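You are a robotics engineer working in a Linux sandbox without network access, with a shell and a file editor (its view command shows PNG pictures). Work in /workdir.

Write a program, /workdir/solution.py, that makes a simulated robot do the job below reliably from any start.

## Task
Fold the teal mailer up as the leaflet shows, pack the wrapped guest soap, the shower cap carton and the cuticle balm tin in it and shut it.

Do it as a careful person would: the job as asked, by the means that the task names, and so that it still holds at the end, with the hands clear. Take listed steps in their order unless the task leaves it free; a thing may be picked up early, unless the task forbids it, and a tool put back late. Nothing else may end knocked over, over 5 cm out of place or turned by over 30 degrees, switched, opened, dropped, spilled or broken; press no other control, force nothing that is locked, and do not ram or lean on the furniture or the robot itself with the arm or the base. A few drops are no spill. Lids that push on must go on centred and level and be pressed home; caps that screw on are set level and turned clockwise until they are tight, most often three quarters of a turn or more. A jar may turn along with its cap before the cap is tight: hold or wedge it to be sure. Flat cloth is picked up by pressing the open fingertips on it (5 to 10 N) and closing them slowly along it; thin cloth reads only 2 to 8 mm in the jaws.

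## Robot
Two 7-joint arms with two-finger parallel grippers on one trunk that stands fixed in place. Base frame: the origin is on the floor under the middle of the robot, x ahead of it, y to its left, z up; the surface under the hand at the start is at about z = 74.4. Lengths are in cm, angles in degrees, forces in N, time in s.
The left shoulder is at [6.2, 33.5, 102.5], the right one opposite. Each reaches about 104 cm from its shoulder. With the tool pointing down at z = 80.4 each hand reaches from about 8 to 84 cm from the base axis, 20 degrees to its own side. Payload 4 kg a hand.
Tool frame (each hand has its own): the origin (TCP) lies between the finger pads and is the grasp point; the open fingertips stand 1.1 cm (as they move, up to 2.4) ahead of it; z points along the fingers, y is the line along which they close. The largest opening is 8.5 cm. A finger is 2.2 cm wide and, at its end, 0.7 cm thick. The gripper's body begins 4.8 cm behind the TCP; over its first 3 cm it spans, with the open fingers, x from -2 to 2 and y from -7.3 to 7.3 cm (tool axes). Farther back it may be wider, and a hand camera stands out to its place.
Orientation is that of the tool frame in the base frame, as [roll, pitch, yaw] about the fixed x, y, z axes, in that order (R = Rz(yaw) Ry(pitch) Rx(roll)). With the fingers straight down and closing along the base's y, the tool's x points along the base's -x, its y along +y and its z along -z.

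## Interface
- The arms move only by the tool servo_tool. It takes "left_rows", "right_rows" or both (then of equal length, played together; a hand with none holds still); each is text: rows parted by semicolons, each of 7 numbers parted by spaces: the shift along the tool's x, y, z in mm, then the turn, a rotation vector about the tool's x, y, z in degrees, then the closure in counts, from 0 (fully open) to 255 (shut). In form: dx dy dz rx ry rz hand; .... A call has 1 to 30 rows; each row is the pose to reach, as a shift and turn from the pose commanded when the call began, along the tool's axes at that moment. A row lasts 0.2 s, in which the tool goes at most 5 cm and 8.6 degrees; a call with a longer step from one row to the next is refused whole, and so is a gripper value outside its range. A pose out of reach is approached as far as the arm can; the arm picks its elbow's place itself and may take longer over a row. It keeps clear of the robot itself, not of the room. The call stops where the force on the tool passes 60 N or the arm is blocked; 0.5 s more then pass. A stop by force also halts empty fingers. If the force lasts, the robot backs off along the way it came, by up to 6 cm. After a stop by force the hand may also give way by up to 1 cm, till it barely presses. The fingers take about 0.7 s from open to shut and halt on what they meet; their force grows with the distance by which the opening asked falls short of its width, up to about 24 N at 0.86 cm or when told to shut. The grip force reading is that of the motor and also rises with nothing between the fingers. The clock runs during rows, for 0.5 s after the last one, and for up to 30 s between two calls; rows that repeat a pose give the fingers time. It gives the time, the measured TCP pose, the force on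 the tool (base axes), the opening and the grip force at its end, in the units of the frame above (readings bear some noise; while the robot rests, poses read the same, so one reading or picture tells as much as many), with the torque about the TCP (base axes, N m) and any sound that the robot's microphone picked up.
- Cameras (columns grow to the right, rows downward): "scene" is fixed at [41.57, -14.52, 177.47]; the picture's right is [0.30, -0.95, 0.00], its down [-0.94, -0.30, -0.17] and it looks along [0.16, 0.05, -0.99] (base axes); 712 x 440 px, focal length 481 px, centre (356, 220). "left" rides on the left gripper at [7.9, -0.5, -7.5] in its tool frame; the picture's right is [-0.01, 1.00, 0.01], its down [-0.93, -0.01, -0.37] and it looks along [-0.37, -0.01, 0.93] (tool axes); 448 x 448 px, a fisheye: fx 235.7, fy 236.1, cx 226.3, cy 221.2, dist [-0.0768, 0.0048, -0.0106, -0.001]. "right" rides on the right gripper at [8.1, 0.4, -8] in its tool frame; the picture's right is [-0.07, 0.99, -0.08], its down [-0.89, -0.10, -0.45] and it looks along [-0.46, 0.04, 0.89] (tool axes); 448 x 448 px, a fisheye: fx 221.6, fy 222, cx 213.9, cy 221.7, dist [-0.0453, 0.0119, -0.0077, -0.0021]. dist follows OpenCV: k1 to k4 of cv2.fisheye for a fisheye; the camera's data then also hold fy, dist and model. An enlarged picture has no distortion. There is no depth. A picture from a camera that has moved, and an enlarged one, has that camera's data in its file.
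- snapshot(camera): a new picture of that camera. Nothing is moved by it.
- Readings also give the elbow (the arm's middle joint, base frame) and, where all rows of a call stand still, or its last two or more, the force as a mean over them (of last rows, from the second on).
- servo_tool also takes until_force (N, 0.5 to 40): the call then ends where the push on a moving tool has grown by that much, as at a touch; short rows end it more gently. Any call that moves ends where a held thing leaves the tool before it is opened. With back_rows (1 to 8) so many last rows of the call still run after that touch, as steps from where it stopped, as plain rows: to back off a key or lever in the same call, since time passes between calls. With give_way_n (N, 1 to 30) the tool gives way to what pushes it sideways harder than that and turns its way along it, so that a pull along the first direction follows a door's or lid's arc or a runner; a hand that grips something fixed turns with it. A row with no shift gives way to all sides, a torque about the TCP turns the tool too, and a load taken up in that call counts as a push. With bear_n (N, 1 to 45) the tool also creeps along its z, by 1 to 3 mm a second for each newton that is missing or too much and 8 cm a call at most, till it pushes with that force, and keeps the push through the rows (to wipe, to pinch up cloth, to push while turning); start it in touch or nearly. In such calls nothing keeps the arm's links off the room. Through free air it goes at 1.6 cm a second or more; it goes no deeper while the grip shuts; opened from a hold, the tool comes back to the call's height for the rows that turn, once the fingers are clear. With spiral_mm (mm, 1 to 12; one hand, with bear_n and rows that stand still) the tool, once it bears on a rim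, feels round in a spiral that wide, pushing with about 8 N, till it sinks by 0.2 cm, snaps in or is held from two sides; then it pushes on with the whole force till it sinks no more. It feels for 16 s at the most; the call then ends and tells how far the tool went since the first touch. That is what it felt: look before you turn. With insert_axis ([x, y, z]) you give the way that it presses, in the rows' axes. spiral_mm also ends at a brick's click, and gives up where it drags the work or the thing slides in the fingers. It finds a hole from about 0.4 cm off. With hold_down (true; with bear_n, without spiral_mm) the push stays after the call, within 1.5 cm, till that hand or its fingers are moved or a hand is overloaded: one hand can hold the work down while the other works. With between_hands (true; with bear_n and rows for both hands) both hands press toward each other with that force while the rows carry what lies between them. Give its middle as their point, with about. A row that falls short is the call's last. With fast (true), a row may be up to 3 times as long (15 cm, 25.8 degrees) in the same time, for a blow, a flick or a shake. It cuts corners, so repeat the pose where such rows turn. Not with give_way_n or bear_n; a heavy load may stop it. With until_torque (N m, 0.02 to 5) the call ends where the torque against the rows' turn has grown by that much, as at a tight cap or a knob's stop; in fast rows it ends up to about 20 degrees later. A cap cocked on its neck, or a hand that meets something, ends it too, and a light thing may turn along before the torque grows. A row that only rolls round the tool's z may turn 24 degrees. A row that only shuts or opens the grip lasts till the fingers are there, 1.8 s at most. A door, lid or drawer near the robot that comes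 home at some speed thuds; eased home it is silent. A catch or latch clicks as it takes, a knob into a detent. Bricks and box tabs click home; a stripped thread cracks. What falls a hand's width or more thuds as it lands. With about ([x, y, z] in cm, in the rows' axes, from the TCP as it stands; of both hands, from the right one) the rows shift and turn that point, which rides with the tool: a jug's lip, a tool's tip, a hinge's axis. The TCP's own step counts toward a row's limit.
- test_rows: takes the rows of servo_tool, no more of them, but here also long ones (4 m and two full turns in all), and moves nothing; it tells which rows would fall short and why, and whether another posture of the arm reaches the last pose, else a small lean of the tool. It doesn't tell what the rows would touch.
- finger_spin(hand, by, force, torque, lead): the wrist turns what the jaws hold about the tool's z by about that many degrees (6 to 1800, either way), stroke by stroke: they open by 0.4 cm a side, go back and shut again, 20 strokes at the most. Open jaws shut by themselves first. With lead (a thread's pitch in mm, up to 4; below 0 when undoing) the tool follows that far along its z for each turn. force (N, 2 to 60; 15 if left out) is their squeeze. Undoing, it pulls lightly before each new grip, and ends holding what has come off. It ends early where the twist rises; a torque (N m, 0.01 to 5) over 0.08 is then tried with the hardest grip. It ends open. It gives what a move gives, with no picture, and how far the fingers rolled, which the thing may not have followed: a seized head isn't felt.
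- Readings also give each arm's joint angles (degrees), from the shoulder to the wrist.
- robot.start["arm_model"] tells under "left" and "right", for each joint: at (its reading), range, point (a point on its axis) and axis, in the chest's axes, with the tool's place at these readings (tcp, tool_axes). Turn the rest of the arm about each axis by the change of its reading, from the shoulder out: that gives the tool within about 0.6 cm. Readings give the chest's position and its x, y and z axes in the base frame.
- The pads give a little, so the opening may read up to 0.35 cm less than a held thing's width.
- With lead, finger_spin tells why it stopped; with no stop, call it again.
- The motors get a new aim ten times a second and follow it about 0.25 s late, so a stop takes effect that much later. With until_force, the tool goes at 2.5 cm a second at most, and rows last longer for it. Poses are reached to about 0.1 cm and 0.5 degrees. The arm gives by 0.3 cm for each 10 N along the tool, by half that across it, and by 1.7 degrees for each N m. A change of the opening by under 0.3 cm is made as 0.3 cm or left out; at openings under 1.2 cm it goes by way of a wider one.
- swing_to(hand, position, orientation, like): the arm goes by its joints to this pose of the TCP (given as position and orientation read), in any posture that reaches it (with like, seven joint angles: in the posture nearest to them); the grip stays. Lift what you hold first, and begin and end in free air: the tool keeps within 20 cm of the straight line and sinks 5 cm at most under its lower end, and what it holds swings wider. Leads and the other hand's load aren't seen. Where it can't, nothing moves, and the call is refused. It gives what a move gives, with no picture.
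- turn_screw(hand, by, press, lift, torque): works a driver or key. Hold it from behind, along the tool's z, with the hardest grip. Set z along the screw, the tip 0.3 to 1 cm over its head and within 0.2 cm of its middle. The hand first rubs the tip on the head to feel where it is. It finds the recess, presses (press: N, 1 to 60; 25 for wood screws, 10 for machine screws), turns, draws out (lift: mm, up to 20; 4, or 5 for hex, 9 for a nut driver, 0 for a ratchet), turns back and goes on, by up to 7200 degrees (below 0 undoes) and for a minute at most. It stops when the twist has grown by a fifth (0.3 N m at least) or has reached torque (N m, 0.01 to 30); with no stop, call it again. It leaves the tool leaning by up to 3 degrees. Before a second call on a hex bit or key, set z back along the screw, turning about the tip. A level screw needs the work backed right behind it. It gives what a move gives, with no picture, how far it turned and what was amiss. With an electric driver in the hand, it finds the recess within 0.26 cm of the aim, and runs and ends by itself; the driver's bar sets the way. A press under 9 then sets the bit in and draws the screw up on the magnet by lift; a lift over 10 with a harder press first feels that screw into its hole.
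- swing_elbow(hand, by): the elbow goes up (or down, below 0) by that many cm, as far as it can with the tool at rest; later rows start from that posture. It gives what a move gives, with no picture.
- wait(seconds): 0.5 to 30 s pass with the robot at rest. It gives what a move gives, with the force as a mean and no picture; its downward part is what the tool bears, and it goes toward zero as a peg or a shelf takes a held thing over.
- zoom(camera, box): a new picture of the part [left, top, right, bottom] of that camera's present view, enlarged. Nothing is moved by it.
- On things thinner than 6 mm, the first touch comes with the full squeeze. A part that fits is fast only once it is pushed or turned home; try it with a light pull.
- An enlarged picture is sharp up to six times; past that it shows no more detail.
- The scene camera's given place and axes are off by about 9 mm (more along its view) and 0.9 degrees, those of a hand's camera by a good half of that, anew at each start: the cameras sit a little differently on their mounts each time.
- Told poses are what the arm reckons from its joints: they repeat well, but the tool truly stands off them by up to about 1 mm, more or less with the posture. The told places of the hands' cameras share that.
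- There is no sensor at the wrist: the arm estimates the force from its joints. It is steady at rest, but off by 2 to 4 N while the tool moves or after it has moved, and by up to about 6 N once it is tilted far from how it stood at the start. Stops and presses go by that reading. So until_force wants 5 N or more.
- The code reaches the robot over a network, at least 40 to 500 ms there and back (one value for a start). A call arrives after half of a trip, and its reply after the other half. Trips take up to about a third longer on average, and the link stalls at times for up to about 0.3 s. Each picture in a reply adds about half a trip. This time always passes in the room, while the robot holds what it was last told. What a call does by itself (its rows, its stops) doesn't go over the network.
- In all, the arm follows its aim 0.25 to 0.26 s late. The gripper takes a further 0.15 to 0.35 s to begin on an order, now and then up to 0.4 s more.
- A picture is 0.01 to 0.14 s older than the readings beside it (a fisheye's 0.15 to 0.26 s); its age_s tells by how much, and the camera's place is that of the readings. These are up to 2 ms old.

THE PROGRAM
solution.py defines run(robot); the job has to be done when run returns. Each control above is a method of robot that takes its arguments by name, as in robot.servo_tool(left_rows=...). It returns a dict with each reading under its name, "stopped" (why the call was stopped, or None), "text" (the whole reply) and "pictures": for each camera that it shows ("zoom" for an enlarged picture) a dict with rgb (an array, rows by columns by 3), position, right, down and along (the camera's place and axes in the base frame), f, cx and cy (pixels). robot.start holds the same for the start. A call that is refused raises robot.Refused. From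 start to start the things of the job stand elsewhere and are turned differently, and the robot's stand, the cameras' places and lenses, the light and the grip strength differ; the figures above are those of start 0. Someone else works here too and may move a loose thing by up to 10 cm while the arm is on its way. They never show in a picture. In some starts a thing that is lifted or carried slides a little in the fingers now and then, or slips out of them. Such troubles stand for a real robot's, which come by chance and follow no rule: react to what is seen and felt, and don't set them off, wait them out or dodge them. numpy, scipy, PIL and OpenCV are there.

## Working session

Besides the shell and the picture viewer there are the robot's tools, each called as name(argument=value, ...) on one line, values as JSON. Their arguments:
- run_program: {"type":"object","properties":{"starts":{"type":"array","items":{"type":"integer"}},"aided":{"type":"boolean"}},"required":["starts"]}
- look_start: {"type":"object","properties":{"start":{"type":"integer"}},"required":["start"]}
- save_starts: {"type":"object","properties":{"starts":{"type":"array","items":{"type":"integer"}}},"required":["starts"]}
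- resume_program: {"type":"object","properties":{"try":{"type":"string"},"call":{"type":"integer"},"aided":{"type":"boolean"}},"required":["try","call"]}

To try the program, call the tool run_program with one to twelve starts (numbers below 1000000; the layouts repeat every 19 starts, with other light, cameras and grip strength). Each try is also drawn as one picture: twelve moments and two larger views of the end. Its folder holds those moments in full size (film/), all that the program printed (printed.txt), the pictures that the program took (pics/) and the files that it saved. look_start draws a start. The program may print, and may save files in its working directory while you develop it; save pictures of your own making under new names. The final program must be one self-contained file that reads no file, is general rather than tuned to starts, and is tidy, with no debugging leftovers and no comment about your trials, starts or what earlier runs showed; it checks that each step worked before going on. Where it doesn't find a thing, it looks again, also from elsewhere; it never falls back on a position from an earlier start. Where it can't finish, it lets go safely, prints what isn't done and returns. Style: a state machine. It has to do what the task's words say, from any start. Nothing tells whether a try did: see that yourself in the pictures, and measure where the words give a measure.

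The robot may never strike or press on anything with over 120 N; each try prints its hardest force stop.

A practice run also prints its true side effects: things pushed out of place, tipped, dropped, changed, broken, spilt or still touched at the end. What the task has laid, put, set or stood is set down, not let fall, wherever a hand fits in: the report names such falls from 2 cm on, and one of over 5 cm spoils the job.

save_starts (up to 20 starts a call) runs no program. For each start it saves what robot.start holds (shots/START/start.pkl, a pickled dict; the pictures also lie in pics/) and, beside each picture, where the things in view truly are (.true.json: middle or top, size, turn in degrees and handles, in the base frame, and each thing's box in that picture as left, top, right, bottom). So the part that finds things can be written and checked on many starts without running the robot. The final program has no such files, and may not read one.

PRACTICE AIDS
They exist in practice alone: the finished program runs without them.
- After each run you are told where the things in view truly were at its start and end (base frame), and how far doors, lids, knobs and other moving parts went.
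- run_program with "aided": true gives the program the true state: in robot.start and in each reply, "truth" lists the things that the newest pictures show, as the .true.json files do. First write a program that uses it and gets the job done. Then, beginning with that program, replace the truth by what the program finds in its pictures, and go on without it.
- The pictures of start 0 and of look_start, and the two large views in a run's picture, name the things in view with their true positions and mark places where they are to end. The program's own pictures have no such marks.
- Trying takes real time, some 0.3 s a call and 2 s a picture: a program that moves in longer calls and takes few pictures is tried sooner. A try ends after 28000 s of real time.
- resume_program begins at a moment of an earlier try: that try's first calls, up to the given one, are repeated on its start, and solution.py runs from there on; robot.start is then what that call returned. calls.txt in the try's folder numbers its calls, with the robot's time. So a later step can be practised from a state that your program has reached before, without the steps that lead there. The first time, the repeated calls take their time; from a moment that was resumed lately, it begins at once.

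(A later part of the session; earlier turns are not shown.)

```bash
cd /workdir && ls && ls dev src && wc -l src/* && cat src/10_core.py
```

```text
dev
pics
runs
shots
solution.py
src
start0
dev:
B
F
G
K
KK
L
M
MA
MS
P
R
SD
all.py
all0.png
all1.png
debug.py
e1.py
e2.py
e3.py
e4.py
e5.py
e6.py
e7.py
e8.py
e_side.py
ed.py
geo.py
lay.png
leaf.png
lib0.py
mock.py
nopic.py
ortho.png
ortho.py
outline.py
pv.py
r1.py
tv.py
v.png

src:
10_core.py
20_mailer.py
30_vision.py
40_slide.py
50_walls.py
60_items.py
70_lid.py
90_job.py
  295 src/10_core.py
   62 src/20_mailer.py
  235 src/30_vision.py
   58 src/40_slide.py
  176 src/50_walls.py
  157 src/60_items.py
   92 src/70_lid.py
  364 src/90_job.py
 1439 total
import math
import re
import sys  #D
from collections import Counter, namedtuple
from contextlib import suppress

import cv2
import numpy as np
from scipy.ndimage import map_coordinates
from scipy.optimize import least_squares
from scipy.spatial.transform import Rotation

# ------------------------------------------------------------------ geometry

X, Y, Z = np.eye(3)
HANDS = ('left', 'right')
OTHER = {'left': 'right', 'right': 'left'}
OUTWARD = {'left': 1, 'right': -1}
FINGER_WIDTH, WIDE_OPEN, HAND_LENGTH = 2.2, 8.5, 33.4
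SHOULDER = {hand: np.array([6.2, 33.5 * OUTWARD[hand], 102.5]) for hand in HANDS}
WRIST_REACH = (27.5, 70.0)
SURFACE = 74.4


class Setback(Exception):
    """A step did not have the effect that it should have had."""


def vec(*values):
    return np.array(values, float)


def norm(v):
    return float(np.linalg.norm(v))


def unit(v):
    return np.asarray(v, float) / norm(v)


def sin(degrees):
    return math.sin(math.radians(degrees))


def cos(degrees):
    return math.cos(math.radians(degrees))


def compass(degrees):
    return vec(cos(degrees), sin(degrees), 0)


def bearing(v):
    return math.degrees(math.atan2(v[1], v[0]))


def wrap(degrees, middle=0.0, period=360.0):
    return (degrees - middle + period / 2) % period - period / 2 + middle


def rotation(rotvec):
    return cv2.Rodrigues(np.radians(np.asarray(rotvec, float)))[0]


def rotvec_of(matrix):
    return Rotation.from_matrix(matrix).as_rotvec(degrees=True)


def attitude(heading, lean=0.0, toward=0.0):
    """Fingers down with the camera at `heading`, then the wrist leant over `toward` a bearing."""
    x = compass(heading)
    return rotation(compass(toward + 90) * lean) @ np.column_stack([x, np.cross(-Z, x), -Z])


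def tip_ahead(width):
    """How far the fingertips stand ahead of the TCP at this opening."""
    return math.sqrt(5.75 ** 2 - (width / 2 - 0.57) ** 2) - 3.3


class Pose:
    """A hand: the point midway between its fingertips, its axes and its opening."""

    def __init__(self, tip, axes, width=0.0):
        self.tip, self.axes, self.width = np.asarray(tip, float), axes, width

    @property
    def tcp(self):
        return self.tip - self.axes[:, 2] * tip_ahead(self.width)

    def shifted(self, by):
        return Pose(self.tip + by, self.axes, self.width)

    def raised(self, by):
        return self.shifted(Z * by)

    def backed(self, by):
        return self.shifted(-self.axes[:, 2] * by)

    def opened(self, width):
        return Pose(self.tip, self.axes, width)

    def with_tcp_kept(self, width):
        return Pose(self.tcp + self.axes[:, 2] * tip_ahead(width), self.axes, width)

    def turned(self, rotvec, about):
        turn = rotation(rotvec)
        return Pose(about + turn @ (self.tip - about), turn @ self.axes, self.width)

    def resting(self, normal):
        """Moved along `normal` till the fingertips just touch the plane through the tip."""
        x, y, _ = np.abs(normal @ self.axes)
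        return self.shifted(normal * (x * FINGER_WIDTH / 2 + y * (self.width / 2 + 0.5)))

    def in_reach(self, hand):
        return WRIST_REACH[0] < norm(self.backed(HAND_LENGTH).tip - SHOULDER[hand]) < WRIST_REACH[1]

    def tilt_and_heading(self, hand):
        """The heading is counted the way round that the hand's last joint can go."""
        up = -self.axes[:, 2]
        tilt = compass(bearing(up) + 90) * math.degrees(math.acos(np.clip(up[2], -1, 1)))
        return tilt, wrap(bearing(rotation(-tilt) @ self.axes[:, 0]), -45 * OUTWARD[hand])


def between(hand, a, b, part):
    (tilt_a, heading_a), (tilt_b, heading_b) = a.tilt_and_heading(hand), b.tilt_and_heading(hand)
    axes = rotation(tilt_a + (tilt_b - tilt_a) * part) @ attitude(heading_a + (heading_b - heading_a) * part)
    return Pose(a.tip + (b.tip - a.tip) * part, axes, a.width + (b.width - a.width) * part)


class Frame:
    """A level frame on the table. With side -1 it is mirrored, so one motion serves either side."""

    def __init__(self, origin, yaw, side=1):
        self.origin, self.yaw, self.side = np.asarray(origin, float), yaw, side
        self.axes = rotation(Z * yaw) * vec(side, 1, 1)

    def mirrored(self, side):
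        return Frame(self.origin, self.yaw, side)

    def point(self, *local):
        return self.origin + self.axes @ vec(*local)

    def direction(self, *local):
        return self.axes @ vec(*local)

    def local(self, point):
        return (np.asarray(point, float) - self.origin) @ self.axes

    def pose(self, tip, heading, lean=0.0, toward=0.0, width=0.0):
        heading, toward = (bearing(self.axes @ compass(a)) for a in (heading, toward))
        return Pose(self.point(*tip), attitude(heading, lean, toward), width)


# ---------------------------------------------------------------------- arms

ELBOW_UP = [-17, 18, -7, 95, -20, 72, 88]
ELBOW_OUT = [-57, 38, -77, 93, 17, 71, 51]
ELBOW_WIDE = [-70, 55, -98, 93, 33, 78, 32]


class Arms:
    """Moves the two hands along lists of poses and keeps their latest readings."""

    ROWS_PER_CALL = 30
    COMPLIANCE = vec(0.04, 0.04, 0.055)

    def __init__(self, robot):
        self.robot, self.reading = robot, robot.start
        self.aim = {hand: self.measured(hand) for hand in HANDS}
        self.preload, self.clicks = {}, 0
        self.empty = dict.fromkeys(HANDS, 0.0)

    def measured(self, hand):
        axes = Rotation.from_euler('xyz', self.reading[hand + '_orientation'], degrees=True).as_matrix()
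        width = self.width(hand)
        return Pose(self.reading[hand + '_position'] + axes[:, 2] * tip_ahead(width), axes, width)

    def width(self, hand):
        return float(np.clip(self.reading[hand + '_gripper_width'], 0, WIDE_OPEN))

    def force(self, hand):
        return vec(*self.reading[hand + '_ft_force'])

    def squeeze(self, hand):
        return self.reading[hand + '_grip_force']

    def move(self, hand, *poses, **options):
        return self.together({hand: list(poses)}, **options)

    def together(self, paths, step=4.5, turn=8.0, carrying=False, **options):
        """Plays the paths in step. Tells whether an asked-for touch ended them."""
        rows = self._rows(paths, step, turn)
        while any(rows.values()):
            sent = {hand: poses[:self.ROWS_PER_CALL] for hand, poses in rows.items()}
            wanted = {**self.aim, **{hand: poses[-1] for hand, poses in sent.items()}}
            self.reading = self.robot.servo_tool(
                **{hand + '_rows': self._text(hand, poses) for hand, poses in sent.items()}, **options)
            dbg_reply(self.reading)  #D
            text, stopped = self.reading['text'], self.reading['stopped']
            self.clicks += ' '.join(re.findall(r'heard:.*', text)).count('click')
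            for hand, pose in wanted.items():
                fell_short = stopped or hand + ' hand out of reach' in text
                self.aim[hand] = self.measured(hand).with_tcp_kept(pose.width) if fell_short else pose
            if not stopped:
                if any(norm(self.aim[hand].tip - pose.tip) > 1.5 for hand, pose in wanted.items()):
                    raise Setback('a pose is out of reach')
                rows = {hand: poses[self.ROWS_PER_CALL:] for hand, poses in rows.items()}
            elif 'left the tool' in stopped:
                if carrying:
                    raise Setback('what the hand held has slipped out')
                row = re.search(r'row (\d+)', stopped)
                rest = {hand: poses[min(int(row.group(1)) if row else 1, len(sent[hand])) - 1:]
                        for hand, poses in rows.items()}
                rows = self._rows({hand: rest.get(hand, [wanted[hand]]) for hand in HANDS}, step, turn)
            elif 'until_force' in options:
                return True
            else:
                raise Setback('an arm was stopped: %s' % stopped)
        return False

    def _rows(self, paths, step, turn):
        rows = {hand: [self.aim[hand]] for hand in paths}
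        for index in range(max(map(len, paths.values()), default=0)):
            legs = {hand: (rows[hand][-1], path[min(index, len(path) - 1)]) for hand, path in paths.items()}
            count = 1
            for hand, (a, b) in legs.items():
                probes = [between(hand, a, b, part) for part in np.linspace(0, 1, 5)]
                for p, q in zip(probes, probes[1:]):
                    need = max(norm(q.tcp - p.tcp) / step, norm(rotvec_of(p.axes.T @ q.axes)) / turn)
                    count = max(count, math.ceil(4 * need))
            for hand, (a, b) in legs.items():
                rows[hand] += [between(hand, a, b, (k + 1) / count) for k in range(count)]
        return {hand: poses[1:] for hand, poses in rows.items()}

    def _text(self, hand, poses):
        start = self.aim[hand]
        return ';'.join('%.2f %.2f %.2f %.3f %.3f %.3f %d' % (
            *(pose.tcp - start.tcp) @ start.axes * 10, *rotvec_of(start.axes.T @ pose.axes),
            round(255 * (1 - pose.width / WIDE_OPEN))) for pose in poses)

    def joints(self, hand):
        return vec(*self.reading[hand + '_joint angles'])

    def holds(self, hand):
        return self.aim[hand].width == 0 and self.width(hand) > self.empty[hand] + 0.07

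    def park(self, *hands, posture=ELBOW_OUT):
        """Takes hands aside, facing the work, and resets their arms, as elbows and wrists wander with use."""
        poses, paths = {}, {}
        for hand in hands:
            side, width = OUTWARD[hand], self.aim[hand].width
            poses[hand] = Pose((47, 29 * side, SURFACE + 25), attitude(-70 * side, 22, 90 * side), width)
            tilt, heading = self.aim[hand].tilt_and_heading(hand)
            heading += np.clip(0.5 * side * (self.joints(hand)[6] - posture[6]), -95, 95)
            heading = np.clip(heading, -45 * side - 170, -45 * side + 170)
            paths[hand] = [Pose(poses[hand].tip, rotation(tilt * 0.3) @ attitude(heading), width)]
        with suppress(Setback):
            self.together({hand: path for hand, path in paths.items() if norm(self.aim[hand].tip - path[0].tip) > 1})
        for hand, pose in poses.items():
            if np.abs(self.joints(hand) - posture).max() < 8 and norm(self.aim[hand].tip - pose.tip) < 1:
                continue
            orientation = Rotation.from_matrix(pose.axes).as_euler('xyz', degrees=True)
            try:
                self.reading = self.robot.swing_to(hand=hand, position=pose.tcp.tolist(),
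                                                   orientation=orientation.tolist(), like=posture)
                dbg_reply(self.reading)  #D
                self.aim[hand] = self.measured(hand).opened(pose.width)
            except self.robot.Refused:
                log('swing refused', sys.exc_info()[1])  #D
                self.move(hand, pose)

    def press(self, paths, force):
        """Sets the fingertips down at the end of each path and keeps them pushing straight down."""
        self.together({hand: path[:-1] + [path[-1].raised(h) for h in (2, 0.7, 0.5)] for hand, path in paths.items()})
        self.settle({hand: path[-1] for hand, path in paths.items()}, force)

    def settle(self, spots, force):
        """From just above its spot, each hand bears down with that force and without a sideways push."""
        unloaded = {hand: self.force(hand) for hand in spots}
        self.together({hand: [spot.raised(-0.035 * force)] for hand, spot in spots.items()}, step=0.5)
        for _ in range(6):
            excess = {hand: self.force(hand) - unloaded[hand] - Z * force for hand in spots}
            if all(abs(e[2]) < 0.25 * force and norm(e[:2]) < 0.1 * force + 1 for e in excess.values()):
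                break
            self.together({hand: [self.aim[hand].shifted(np.clip(e * self.COMPLIANCE, -0.8, 0.8))]
                           for hand, e in excess.items()}, step=0.5)
        for hand, spot in spots.items():
            self.preload[hand] = self.aim[hand].tip - self.measured(hand).tip
            if (self.force(hand) - unloaded[hand])[2] < 0.4 * force:
                raise Setback('the fingertips found nothing to press on')

    def letting_go(self, hand, lift=2.0):
        """The poses by which a pressing hand leaves its place without dragging it."""
        pose = self.aim[hand].shifted(-self.preload.pop(hand, 0))
        return [pose.raised(0.1), pose.raised(0.5), pose.raised(lift)]
```

```bash
cd /workdir && cat src/20_mailer.py src/50_walls.py
```

```text
# ---------------------------------------------------------------- the mailer
# Its frame: u to the right, v toward the lid, z up from the table, from the middle of its base.
# A shape gives the angle of each crease, by the name of the panel that the crease carries.

CARD = 0.2


def rectangle(u0, u1, v0, v1):
    return [(u0, v0), (u1, v0), (u1, v1), (u0, v1)]


def cut_of_blank():
    """For each panel: the panel it hangs on, a point of the crease, the crease's axis, the outline."""
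    panels = {
        'base': (None, (0, 0), X, rectangle(-9.58, 9.58, -5.6, 5.6)),
        'front': ('base', (0, -5.6), -X, rectangle(-9.33, 9.33, -11.4, -5.6)),
        'back': ('base', (0, 5.6), X, rectangle(-9.33, 9.33, 5.6, 11.39)),
        'lid': ('back', (0, 11.39), X, rectangle(-8.75, 8.75, 11.39, 22.36)),
        'tuck': ('lid', (0, 22.36), X, [(-8.3, 22.36), (8.3, 22.36), (8.3, 25.5), (7.7, 26.9),
                                        (6.3, 27.5), (-6.3, 27.5), (-7.7, 26.9), (-8.3, 25.5)])}
    ear = np.array([(9.33, 5.85), (14.3, 5.85), (14.7, 6.25), (14.7, 9.7), (12.1, 11.05), (9.33, 11.2)])
    wing = [(8.75, 11.68), (10.5, 12.2), (12.2, 13.76), (13.75, 16.1), (13.8, 20.05), (8.75, 21.85)]
    for side in HANDS:
        s = -OUTWARD[side]
        for name, parent, outline in (
                ('front ear', 'front', ear * (1, -1)), ('back ear', 'back', ear), ('wing', 'lid', wing),
                ('outer', 'base', rectangle(9.58, 15.38, -5.6, 5.6)),
                ('top', side + ' outer', rectangle(15.38, 15.87, -5.3, 5.3)),
                ('inner', side + ' top', [(15.87, -5.3), (21.5, -5), (21.5, 5), (15.87, 5.3)])):
            panels[side + ' ' + name] = (parent, (s * outline[0][0], 0), -s * Y, np.array(outline) * (s, 1))
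    return {name: (parent, vec(*crease, CARD / 2), axis, dotted(outline))
            for name, (parent, crease, axis, outline) in panels.items()}


def dotted(outline):
    corners = np.column_stack([outline, np.full(len(outline), CARD / 2)])
    return np.vstack([np.linspace(a, b, math.ceil(norm(b - a) / 1.2), endpoint=False)
                      for a, b in zip(corners, np.roll(corners, -1, 0))])


def on_side(side, **angles):
    return {side + ' ' + name.replace('_', ' '): angle for name, angle in angles.items()}


PANELS = cut_of_blank()
ROLLED = dict(front_ear=90, back_ear=90, outer=90, top=90, inner=90)
SPRUNG = dict(outer=50, top=52, inner=45)
OPEN_BOX = {'front': 84, 'back': 84, **on_side('left', **ROLLED), **on_side('right', **ROLLED)}
SHUT_BOX = {**OPEN_BOX, 'back': 89, 'lid': 91, 'tuck': 89, 'left wing': 90, 'right wing': 90}


def outlines(box, shape):
    """The dotted outline of every panel, in the base frame."""
    placed, result = {None: (box.axes, box.origin)}, []
    for name, (parent, crease, axis, dots) in PANELS.items():
        axes, origin = placed[parent]
        folded = axes @ rotation(axis * shape.get(name, 0))
        placed[name] = folded, origin + (axes - folded) @ crease
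        result.append(dots @ folded.T + placed[name][1])
    return result


# ------------------------------------------------------------------- folding

def lift_front_wall(arms, box, lifter):
    """From below, where the wall's end hangs over the table's edge."""
    holder, frame = OTHER[lifter], box.mirrored(OUTWARD[lifter])

    def at(*tip):
        return under_edge(box, lifter, *tip)

    def pushing(angle):
        return at(7.2, -5.6 - 4.3 * cos(angle), 0.1 + 4.3 * sin(angle)).resting(frame.direction(0, -sin(angle), -cos(angle)))

    arms.together({lifter: [frame.pose((5, -11, 4), 90, 20, -140)], holder: [frame.pose((1, 3, 4), 90, 25, 90, 7)]})
    arms.press({holder: [frame.pose((1, 3, CARD), 90, 25, 90, 7).resting(Z)]}, 22)
    arms.move(lifter, at(6.5, -13, 1.0), at(6.5, -13, 0.5))
    dbg(JOB, 'over', frame, joints=True)  #D
    if arms.move(lifter, at(6.5, -13, -1.9), until_force=9):
        raise Setback('the table reaches farther out than it looked')
    under = [at(7.2, -5.4 - 5.8 * cos(angle), 5.8 * sin(angle) - 1.9) for angle in (0, 0, 15, 30)]
    arms.move(lifter, *under, *map(pushing, range(45, 136, 15)), step=1)
    dbg(JOB, 'up', frame, joints=True)  #D
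    arms.move(lifter, *map(pushing, (110, 85, 60)), frame.pose((7, -12, 3), 75, 30, -135), frame.pose((6, -12, 9), 110))
    arms.move(holder, *arms.letting_go(holder, 8))
    dbg(JOB, 'free', frame)  #D


def wall_grip(box, hand, angle=90, width=0.0):
    """The pose in which a hand holds the front wall, standing at that angle, by its faces."""
    frame = box.mirrored(-OUTWARD[hand])
    return frame.pose((4.2, -5.6, 3.3), 180, 28, 0, width).turned(box.axes[:, 0] * (90 - angle), box.point(0, -5.6, 0.1))


def take_wall(arms, box, hand, angle):
    grip = wall_grip(box, hand, angle)
    arms.move(hand, grip.opened(4).backed(7), grip.opened(4).backed(5), grip.opened(4), grip.opened(2), *[grip] * 5)
    if not arms.holds(hand):
        raise Setback('the fingers missed the front wall')


def leave_wall(arms, hand):
    grip = arms.aim[hand]
    arms.move(hand, *[grip.opened(2.5)] * 4, grip.opened(2.5).backed(8))


def crease_back_wall(arms, box, holder):
    """The lid is pinned to the table and the base is carried over it by the front wall."""
    pinner = OTHER[holder]
    frame = box.mirrored(-OUTWARD[pinner])

    def carried(angle):
        wall = np.interp(angle, (0, 50), (70, 90))
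        return wall_grip(box, holder, wall).shifted(box.direction(0, 1 - cos(angle), sin(angle)) * 11.2)

    spot = frame.pose((6.5, 20.5, CARD), 90, 35, 0).resting(Z)
    arms.press({pinner: [spot.raised(8), spot]}, 14)
    arms.move(holder, *map(carried, np.linspace(0, 141, 15)), step=2)
    dbg(JOB, 'back over', box, pic=True)  #D
    arms.move(holder, *map(carried, np.linspace(141, 75, 7)))
    arms.move(pinner, *arms.letting_go(pinner), frame.pose((22, 17, 5), 90, 35, 0), frame.pose((28, 10, 12), 90, 35, 0))
    arms.move(holder, *map(carried, np.linspace(75, 0, 8)))
    dbg(JOB, 'back up', box, pic=True)  #D


def fold_ears(arms, box, hand):
    """Both ears of one side go far inward, so that they spring back to nearly square."""
    frame = box.mirrored(-OUTWARD[hand])

    def pushing(end, wall, angle, *posture):
        up, inward = vec(0, end * cos(wall), sin(wall)), vec(0, -end * sin(wall), cos(wall))
        tip = vec(9.33, 5.6 * end, 0.1) + up * 2.6 + 3.8 * (X * cos(angle) + inward * sin(angle))
        pose = frame.pose(tip, *posture).resting(frame.direction(*(X * sin(angle) - inward * cos(angle))))
        return pose.raised(max(0, 1.4 - frame.local(pose.tip)[2]))

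    def back(angle):
        return pushing(1, np.interp(angle, (-35, 60, 180), (54, 64, 43)), angle,
                       *(np.interp(angle, (60, 150), ends) for ends in ((180, 140), (58, 45), (0, -40))))

    def front(angle):
        return pushing(-1, 90, angle, 130, 20, np.interp(angle, (0, 150), (-50, 20)))

    arms.together({hand: [back(-35).backed(9), back(-35)], OTHER[hand]: [wall_grip(box, OTHER[hand])]})
    arms.move(hand, *map(back, range(-20, 181, 20)))
    dbg(JOB, 'back ear', frame, pic=True)  #D
    arms.move(hand, *map(back, (140, 115, 90, 70)), back(70).backed(8), front(-30).raised(7), front(-30))
    arms.move(hand, *map(front, range(-20, 171, 19)))
    dbg(JOB, 'front ear', frame)  #D
    arms.move(hand, *map(front, (140, 115, 90, 65)), front(65).backed(8))
    dbg(JOB, 'ears', frame, pic=True)  #D


def side_push(frame, outer, top, roll=0):
    """The pose that pushes a side to these angles of its outer wall and of each crease at its top."""
    inner = outer + 2 * top
    spot = vec(9.58, -0.5, 0.1) + sum(length * vec(cos(a), 0, sin(a)) for length, a in ((5.8, outer), (0.49, outer + top), (2.9, inner)))
    finger = spot + vec(sin(inner), 0, -cos(inner)) * np.interp(top, (0, 45, 80), (0.6, 0.5, 0.15))
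    lean = np.interp(top, (33, 45, 65), (50, 35, 0)) + roll * 1.6
    width = max(0, np.interp(top, (0, 10, 45, 58), (0, 10.6, 10.3, 9.8)) - finger[0]) / cos(lean)
    pose = frame.pose(finger + X * width / 2, 90, 26, -90, width)
    return tipped(frame, pose.turned(frame.direction(0, lean, 0) * frame.side, frame.point(*finger)), roll)


def tipped(frame, pose, roll):
    return pose.turned(frame.direction(0, -roll, 0) * frame.side, frame.point(-9.58, 0, 0))


def crease_side(arms, box, hand, wall_angle):
    """The holder tips the box so that the hand gets under the side and can bend it up."""
    holder, frame = OTHER[hand], box.mirrored(-OUTWARD[hand])
    grip = wall_grip(box, holder, wall_angle)
    start, end = side_push(frame, 0, 0, 20).raised(-3), side_push(frame, 30, 0)
    arms.together({holder: [grip, tipped(frame, grip, 20)],
                   hand: [start.shifted(frame.direction(7, 0, rise)) for rise in (7, 0)]})
    arms.move(hand, start)
    dbg(JOB, 'under', frame)  #D
    rising = [(outer, np.interp(outer, (0, 60), (20, 0))) for outer in range(0, 91, 10)]
    arms.together({holder: [tipped(frame, grip, roll) for _, roll in rising],
                   hand: [side_push(frame, outer, 0, roll) for outer, roll in rising]})
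    dbg(JOB, 'raised', frame)  #D
    arms.move(hand, *[side_push(frame, outer, 0) for outer in (75, 60, 45)],
              end.shifted(frame.direction(3, 0, 0)), end.shifted(frame.direction(5, 0, 8)))


def brace_walls(arms, box, hand, back_angle):
    """One finger stands the back wall up from behind, the other presses the front ear down."""
    frame, low = box.mirrored(-OUTWARD[hand]), np.interp(back_angle, (28, 44), (3.4, 5.5))
    *way, spot = [frame.pose(tip, 180, 70, 0, WIDE_OPEN) for tip in (
        (21, 6, 12), (17, 13.5, low), (10.3, 13.5, low), (10.3, 9, 6.5), (10, 6, 8),
        (8.4, 1.3, 8), (8.4, 1.3, 6.8), (8.4, 1.3, 6.2))]
    arms.move(hand, *way)
    dbg(JOB, 'upright', frame)  #D
    arms.settle({hand: spot}, 10)
    dbg(JOB, 'held', frame, pic=True)  #D
    if abs(arms.measured(hand).tip[2] - spot.tip[2]) > 0.5:
        raise Setback('the fingers have not come to rest on the ears')


def roll_side(arms, box, hand, curled):
    """Stands the side up and rolls its inner wall down over the ears."""
    frame = box.mirrored(-OUTWARD[hand])
    if curled:
        way = [side_push(frame, 90, 45).turned(frame.direction(0, angle, 0) * frame.side, frame.point(9.58, 0, 0.1))
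               for angle in (38, 25, 12, 0)]
        arms.move(hand, way[0].backed(7), *way)
    else:
        start = side_push(frame, 25, 0)
        arms.move(hand, start.shifted(frame.direction(5, 0, 10)), start.shifted(frame.direction(4, 0, 0)),
                  *[side_push(frame, outer, 0) for outer in range(30, 91, 10)])
    dbg(JOB, 'raised', frame)  #D
    if arms.move(hand, *[side_push(frame, 90, top) for top in range(50 if curled else 5, 81, 5)], step=0.4, until_force=15):
        raise Setback('the inner wall has caught on something')
    dbg(JOB, 'rolled', frame)  #D


def lock_side(arms, box, hand):
    """A squeeze brings the inner wall's tabs over their slots; the palm then pushes them home."""
    frame, before = box.mirrored(-OUTWARD[hand]), arms.clicks

    def astride(tip, width, lean=32):
        return frame.pose(tip, 90, lean, -90, width)

    arms.move(hand, astride((8.8, 0.8, 2.8), 2.2, 29), astride((8.8, 1.5, 1.3), 2.4), astride((9.1, 1.5, 1.2), 1.4),
              *[astride((9.33, 1.5, 1.2), 0)] * 5, step=0.5)
    dbg(JOB, 'closed', frame)  #D
    if arms.width(hand) < 0.9:
        arms.move(hand, *[astride((9.33, 1.5, 1.2), 0.63)] * 4, astride((9.33, 2, 1.6), 0.63, 41), turn=3)
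        for height in np.arange(1.2, -0.4, -0.25):
            if arms.clicks < before + 2:
                arms.move(hand, astride((9.33, 2, height), 0.63, 41), step=0.2)
                dbg(JOB, 'seated', frame)  #D
    free, unwound = astride((9.33, 2, 1.9), 3.5, 41), side_push(frame, 90, 0).axes
    arms.move(hand, free.opened(1), *[free] * 3, free.backed(8),
              *[Pose(frame.point(u, -3, 12), unwound, free.width) for u in (12, 22)])
    dbg(JOB, 'side', frame, pic=True)  #D
    return arms.clicks > before
```

```bash
cd /workdir && cat src/90_job.py
```

```text
# --------------------------------------------------------- the state machine

BACK_AHEAD, SIDES_AHEAD, PACK_AHEAD, LID_AHEAD = 45, 51, 47, 57


class Job:
    """Each state does one step, checks it and returns the next state. A setback repeats the state."""

    SETBACKS_PER_STATE, MOST_STEPS = 4, 70

    def __init__(self, robot):
        self.robot, self.arms, self.eyes = robot, Arms(robot), Eyes(robot)
        self.table = self.box = self.holder = None
        self.shape, self.sides_locked, self.packed, self.shifted = {}, 0, [], Counter()

    def run(self):
        state, setbacks = self.survey, Counter()
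        for _ in range(self.MOST_STEPS):
            dbg_state(self, state.__name__)  #D
            try:
                state = state()
            except (Setback, self.robot.Refused) as setback:
                print('%s: %s' % (state.__name__, setback))
                dbg(self, 'SETBACK %s' % setback, pic=True, joints=True)  #D
                setbacks[state.__name__] += 1
                self.back_off(self.free_hands())
                if setbacks[state.__name__] == self.SETBACKS_PER_STATE:
                    break
            if state is None:
                print('The mailer is folded, packed and shut.')
                return
        self.back_off(HANDS)
        print('Not done: %s.' % ', '.join(self.left_to_do()))

    def left_to_do(self):
        return ['folding the mailer up'] * (self.sides_locked < 2) \
            + ['packing the ' + item.name for item in ITEMS if item not in self.packed] + ['shutting the mailer']

    # What the states share

    def free_hands(self):
        return [hand for hand in HANDS if hand != self.holder]

    def back_off(self, hands):
        """These hands set down or let go what they have, draw back along their fingers and park."""
        arms = self.arms
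        for hand in hands:
            arms.preload.pop(hand, None)
            with suppress(Setback, self.robot.Refused):
                pose = arms.aim[hand]
                if has_item(arms, hand):
                    set_down(arms, hand, pose.raised(self.eyes.height + GRIP_HEIGHT - pose.tip[2]))
            with suppress(Setback, self.robot.Refused):
                pose = arms.aim[hand].opened(2.5) if arms.holds(hand) else arms.aim[hand]
                if pose.tip[2] < self.eyes.height + 20:
                    arms.move(hand, *[pose] * 4, pose.backed(6).raised(1), pose.backed(6).raised(8))
        with suppress(Setback, self.robot.Refused):
            arms.park(*hands)

    def observe(self, *creases):
        self.arms.park(*self.free_hands())
        return self.locate(self.eyes.look('scene', *self.free_hands()), *creases)

    def locate(self, views, *creases):
        """Brings the mailer's place and these creases' angles up to date."""
        for crease in creases:
            self.shape[crease] = likeliest_angle(views, self.box, self.shape, crease, range(0, 121, 10))
        box, shape = fit_mailer(views, self.box, self.shape, creases)
        if match(views, box, shape) < 0.65 or not is_at(box, self.box, 1, 3):
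            found = search_mailer(views, self.box, self.shape, 14, 40, creases=creases)
            box, shape = max((box, shape), fit_mailer(views, *found, creases), key=lambda fit: match(views, *fit))
        dbg_fit(self, views, box, shape, creases)  #D
        if match(views, box, shape) < 0.3:
            raise Setback('the mailer is not to be made out')
        self.box, self.shape = box, shape
        return views

    def find_items(self, views, items):
        """Where these items lie on the table. For one that doesn't show, the hands look from farther out."""
        points, places = grid(self.eyes.height + ITEM_HEIGHT, 0.4), {}
        for ahead, across in ((None, None), (50, 42), (38, 24), (56, 20)):
            if ahead:
                self.arms.together({hand: [Pose((ahead, across * OUTWARD[hand], SURFACE + 28), attitude(0), WIDE_OPEN)]
                                    for hand in HANDS})
                views = self.eyes.look('scene', *HANDS)
                self.arms.park(*HANDS)
            for item in items:
                places[item] = places.get(item) or find_item(views, item, points, 0.4)
                dbg_item(item, places[item])  #D
            if all(places.values()):
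                break
        return {item: place for item, place in places.items() if place}

    def take_over(self, hand):
        """This hand takes the front wall, and the one that held it lets go."""
        take_wall(self.arms, self.box, hand, self.shape['front'])
        if self.holder:
            leave_wall(self.arms, self.holder)
            self.arms.park(self.holder)
        self.holder = hand

    def drag(self, ahead, wall):
        """The holder draws the mailer to a work place and sets the front wall to that angle."""
        self.box, self.shape['front'] = work_place(self.table, ahead), wall
        grip = wall_grip(self.box, self.holder, wall)
        self.arms.move(self.holder, grip.raised(0.15), grip, step=2.5)
        self.check_hold()

    def stand_at(self, ahead, shift, turn):
        """Leaves the open box standing free at a work place, to within that shift and turn."""
        for _ in range(3):
            if self.holder:
                self.drag(ahead, OPEN_BOX['front'])
                leave_wall(self.arms, self.holder)
                self.holder = None
            self.observe()
            if is_at(self.box, work_place(self.table, ahead), shift, turn):
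                return
            self.take_over('left' if wrap(self.box.yaw + 90) < 0 else 'right')
        raise Setback('the box does not stay in its place')

    def contents(self):
        """The items that a look into the open box shows, with their places."""
        self.arms.move('right', self.box.pose((0, -9, 11), 90, width=WIDE_OPEN))
        views, (x, y, z) = self.eyes.look('right'), self.box.point(0, 0, CARD + ITEM_HEIGHT)
        points = grid(z, 0.2, (x - 12, x + 12), (y - 14, y + 14))
        within = np.all(np.abs(self.box.local(points))[..., :2] < (8, 4.5), axis=2)
        places = {item: find_item(views, item, points, 0.2, within) for item in ITEMS}
        [dbg_item(item, find_item(views, item, points, 0.2, within)) for item in ITEMS]  #D
        return {item: place for item, place in places.items() if place}

    def lid_slope(self):
        return self.shape['back'] + self.shape.get('lid', 0) - 90

    def check_hold(self):
        if not self.arms.holds(self.holder):
            self.holder = None
            raise Setback('the front wall has slipped out of the fingers')

    # The states

    def survey(self):
        """Finds the blank and the table, feels the table's height and calibrates the cameras on the blank."""
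        arms, eyes = self.arms, self.eyes
        arms.park(*HANDS)
        views = eyes.look('scene', *HANDS)
        box, _ = search_mailer(views, Frame((54, 0, SURFACE), 0), {}, 36, 180, free_height=True)
        x, y = np.clip(box.point(0, 6, 0)[:2], (44, -18), (54, 18)) if match(views, box, {}) > 0.25 else (50, 0)
        for heading, across in ((-90, 21), (45, 15)):
            arms.together({hand: [Pose((x, y + across * OUTWARD[hand], SURFACE + 27), attitude(heading * OUTWARD[hand]))]
                           for hand in HANDS})
            views += eyes.look(*HANDS)
        arms.empty = {hand: arms.width(hand) for hand in HANDS}
        box, _ = search_mailer(views, Frame((54, 0, SURFACE), 0), {}, 36, 180, free_height=True)
        box, _ = fit_mailer(views, box, {}, free_height=True, mounts=eyes.mounts, widths=(2, 0.8, 0.3))
        log('seen T', box.origin, match(views, box, {}), arms.empty)  #D
        if match(views, box, {}) < 0.7:
            raise Setback('the flat mailer is not in sight')
        table = find_table(views, box.origin[2])
        spot = min((box.point(u, v, CARD) for u, v in PRESS_SPOTS if abs(u) < 8), key=lambda p: norm(p - table.point(17, y, 0)))
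        hand = hand_for(spot)
        arms.park(OTHER[hand])
        touch = Pose(spot, attitude(0))
        arms.move(hand, touch.raised(2.5))
        if not arms.move(hand, touch.raised(-2.5), step=0.2, until_force=7):
            raise Setback('the fingers did not meet the table')
        arms.move(hand, arms.aim[hand].raised(0.6))
        arms.settle({hand: arms.aim[hand].raised(-0.6)}, 8)
        eyes.height = arms.measured(hand).tip[2] - CARD
        arms.move(hand, *arms.letting_go(hand, 8))
        self.box, _ = fit_mailer(views, Frame((*box.origin[:2], eyes.height), box.yaw), {},
                                 mounts=eyes.mounts, widths=(2, 0.8, 0.3, 0.15))
        self.table = find_table(views, eyes.height)
        log('T %.2f' % eyes.height, self.table.origin, self.table.yaw, eyes.mounts)  #D
        dbg_fit(self, views, self.box, {}, ())  #D
        return self.make_room

    def make_room(self):
        """Puts aside one item that lies where the folding needs room, or that crowds another."""
        views = self.observe()
        places = self.find_items(views, ITEMS)
        for item, place in sorted(places.items(), key=lambda entry: -abs(entry[1].origin[1])):
            others = {other: there for other, there in places.items() if other != item}
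            crowded = any(norm(there.origin - place.origin) < 8 for there in others.values())
            depth = intrusion(place.origin, self.table, self.box)
            if self.shifted[item] == 3 or not (crowded or depth > 0.5):
                continue
            spot = spot_aside(views, self.table, self.box, place, [there.origin for there in others.values()])
            log('aside', item.name, spot)  #D
            if spot is None or norm((spot - place.origin)[:2]) < 2:
                continue
            if not self.shifted[item] or intrusion(spot, self.table, self.box) < depth - 3:
                self.shifted[item] += 1
                put_aside(self.arms, *pick(self.arms, self.eyes, item, place, self.table, footprints(others)), spot)
                return self.make_room
        return self.slide_to_edge

    def slide_to_edge(self):
        self.observe()
        goal, _ = edge_place(self.table)
        if is_at(self.box, goal, 1.5, 6):
            return self.raise_front_wall
        slide(self.arms, self.table, self.box, goal)
        self.arms.park(*HANDS)
        self.box, _ = search_mailer(self.eyes.look('scene', *HANDS), goal, self.shape, 30, 180)
        return self.slide_to_edge

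    def raise_front_wall(self):
        lift_front_wall(self.arms, self.box, edge_place(self.table)[1])
        self.shape['front'] = 68
        return self.raise_back_wall

    def raise_back_wall(self):
        if not self.holder:
            self.observe('front')
            if self.shape['front'] < 45:
                return self.slide_to_edge
            self.take_over(edge_place(self.table)[1])
        self.drag(BACK_AHEAD, 70)
        crease_back_wall(self.arms, self.box, self.holder)
        self.check_hold()
        self.shape['back'] = 55
        self.drag(SIDES_AHEAD, 85)
        self.observe('back')
        if self.shape['back'] < 30:
            raise Setback('the back wall has not stayed up')
        self.take_over(OTHER[self.holder])
        return self.turn_ears_in

    def turn_ears_in(self):
        hand = OTHER[self.holder]
        self.drag(SIDES_AHEAD, 90)
        fold_ears(self.arms, self.box, hand)
        self.check_hold()
        ears = on_side(hand, front_ear=88, back_ear=88)
        self.shape.update(ears)
        views = self.observe('back')
        if any(likeliest_angle(views, self.box, self.shape, ear, (0, 30, 60, 88)) < 60 for ear in ears):
            raise Setback('an ear has not stayed in')
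        if self.holder + ' back ear' in self.shape:
            return self.bend_side_up
        self.take_over(hand)
        return self.turn_ears_in

    def bend_side_up(self):
        hand, first = OTHER[self.holder], not self.sides_locked
        crease_side(self.arms, self.box, hand, 70 if first else 85)
        self.drag(SIDES_AHEAD, 90)
        self.shape[hand + ' outer'] = 40
        self.observe(hand + ' outer', *[self.holder + ' outer', 'back'] * first)
        if self.shape[hand + ' outer'] < 22:
            raise Setback('the side has not stayed up')
        if not first:
            return self.roll_side_in
        self.take_over(hand)
        return self.stand_walls_up

    def stand_walls_up(self):
        hand = OTHER[self.holder]
        brace_walls(self.arms, self.box, hand, self.shape['back'])
        if likeliest_angle(self.eyes.look('scene', *HANDS), self.box, {**self.shape, 'back': 90}, 'back', (20, 45, 90)) < 90:
            raise Setback('the back wall has not come upright')
        leave_wall(self.arms, self.holder)
        self.holder, self.shape['back'] = hand, 90
        return self.roll_side_in

    def roll_side_in(self):
        hand = OTHER[self.holder]
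        curled = hand + ' top' in self.shape
        self.shape.update(on_side(hand, **SPRUNG))
        roll_side(self.arms, self.box, hand, curled)
        if not lock_side(self.arms, self.box, hand):
            raise Setback("the inner wall's tabs have not clicked home")
        self.shape.update(on_side(hand, **ROLLED))
        self.sides_locked += 1
        if self.sides_locked == 1:
            return self.change_sides
        self.shape = dict(OPEN_BOX)
        self.arms.park(hand)
        return self.pack

    def change_sides(self):
        self.observe()
        bracer = self.holder
        take_wall(self.arms, self.box, OTHER[bracer], 90)
        self.holder = OTHER[bracer]
        self.arms.move(bracer, *self.arms.letting_go(bracer), self.arms.aim[bracer].raised(2.5).backed(9))
        self.drag(SIDES_AHEAD, 85)
        return self.bend_side_up

    def pack(self):
        """Looks what the box holds, and packs one more item."""
        self.stand_at(PACK_AHEAD, 3, 6)
        inside = self.contents()
        self.packed = list(inside)
        missing = [item for item in ITEMS if item not in inside]
        if not missing:
            return self.turn_wings_in
        places = self.find_items(self.observe(), missing)
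        if not places:
            raise Setback('the %s is nowhere to be seen' % missing[0].name)
        item = next(iter(places))
        place = places.pop(item)
        hand, _ = pick(self.arms, self.eyes, item, place, self.table, footprints(places))
        bring_beside(self.arms, hand, self.box)
        self.locate(self.eyes.look('scene', *HANDS))
        if not is_at(self.box, work_place(self.table, PACK_AHEAD), 5, 12):
            raise Setback('the box has been moved')
        start = float(np.clip(item.slot, -2.6, 2.2))
        put_in_box(self.arms, hand, self.box, start)
        if item.slot != start:
            push_along(self.arms, hand, self.box, item, start)
        pose = self.arms.aim[hand]
        self.arms.move(hand, pose.raised(6), pose.raised(12).shifted(self.box.direction(0, -7, 0)))
        return self.pack

    def turn_wings_in(self):
        self.stand_at(LID_AHEAD, 1.5, 4)
        wings = {hand: self.shape.get(hand + ' wing', 0) for hand in HANDS}
        fold_wings(self.arms, self.box, self.lid_slope() + 3, wings)
        self.holder = 'left'
        self.shape.update({'lid': 135 - self.shape['back'], 'left wing': 92, 'right wing': 92})
        leave_wing(self.arms, self.box, 'right')
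        return self.bend_tuck_flap

    def bend_tuck_flap(self):
        self.arms.park('right', posture=ELBOW_UP)
        take_tuck(self.arms, self.box, 'right', self.lid_slope(), self.shape.get('tuck', 0))
        if 'left' not in self.arms.preload:
            leave_wing(self.arms, self.box, 'left')
            self.arms.park('left', posture=ELBOW_UP)
            press_rim(self.arms, self.box, 'left')
        self.shape['tuck'] = 44
        crease_tuck(self.arms, self.box, 'right')
        return self.shut_lid

    def shut_lid(self):
        arms = self.arms
        arms.park(*self.free_hands(), posture=ELBOW_UP)
        if not self.holder:
            press_rim(arms, self.box, 'left')
        self.holder = None
        tuck_in(arms, self.box, 'right')
        arms.move('left', *arms.letting_go('left'), arms.aim['left'].shifted(self.box.direction(-10, 0, 8)))
        self.shape = dict(SHUT_BOX)
        self.observe('lid', 'tuck')
        if self.lid_slope() < 82:
            raise Setback('the lid has not stayed shut')
        return None


def footprints(places):
    """Circles that cover these items."""
    return [(place.point(end * (item.length - item.width) / 2, 0, 0), item.width * 0.62)
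            for item, place in places.items() for end in (-1, 1)]


def run(robot):
    robot = dbg_begin(robot)  #D
    job = Job(robot)
    globals()['JOB'] = job  #D
    job.run()
```

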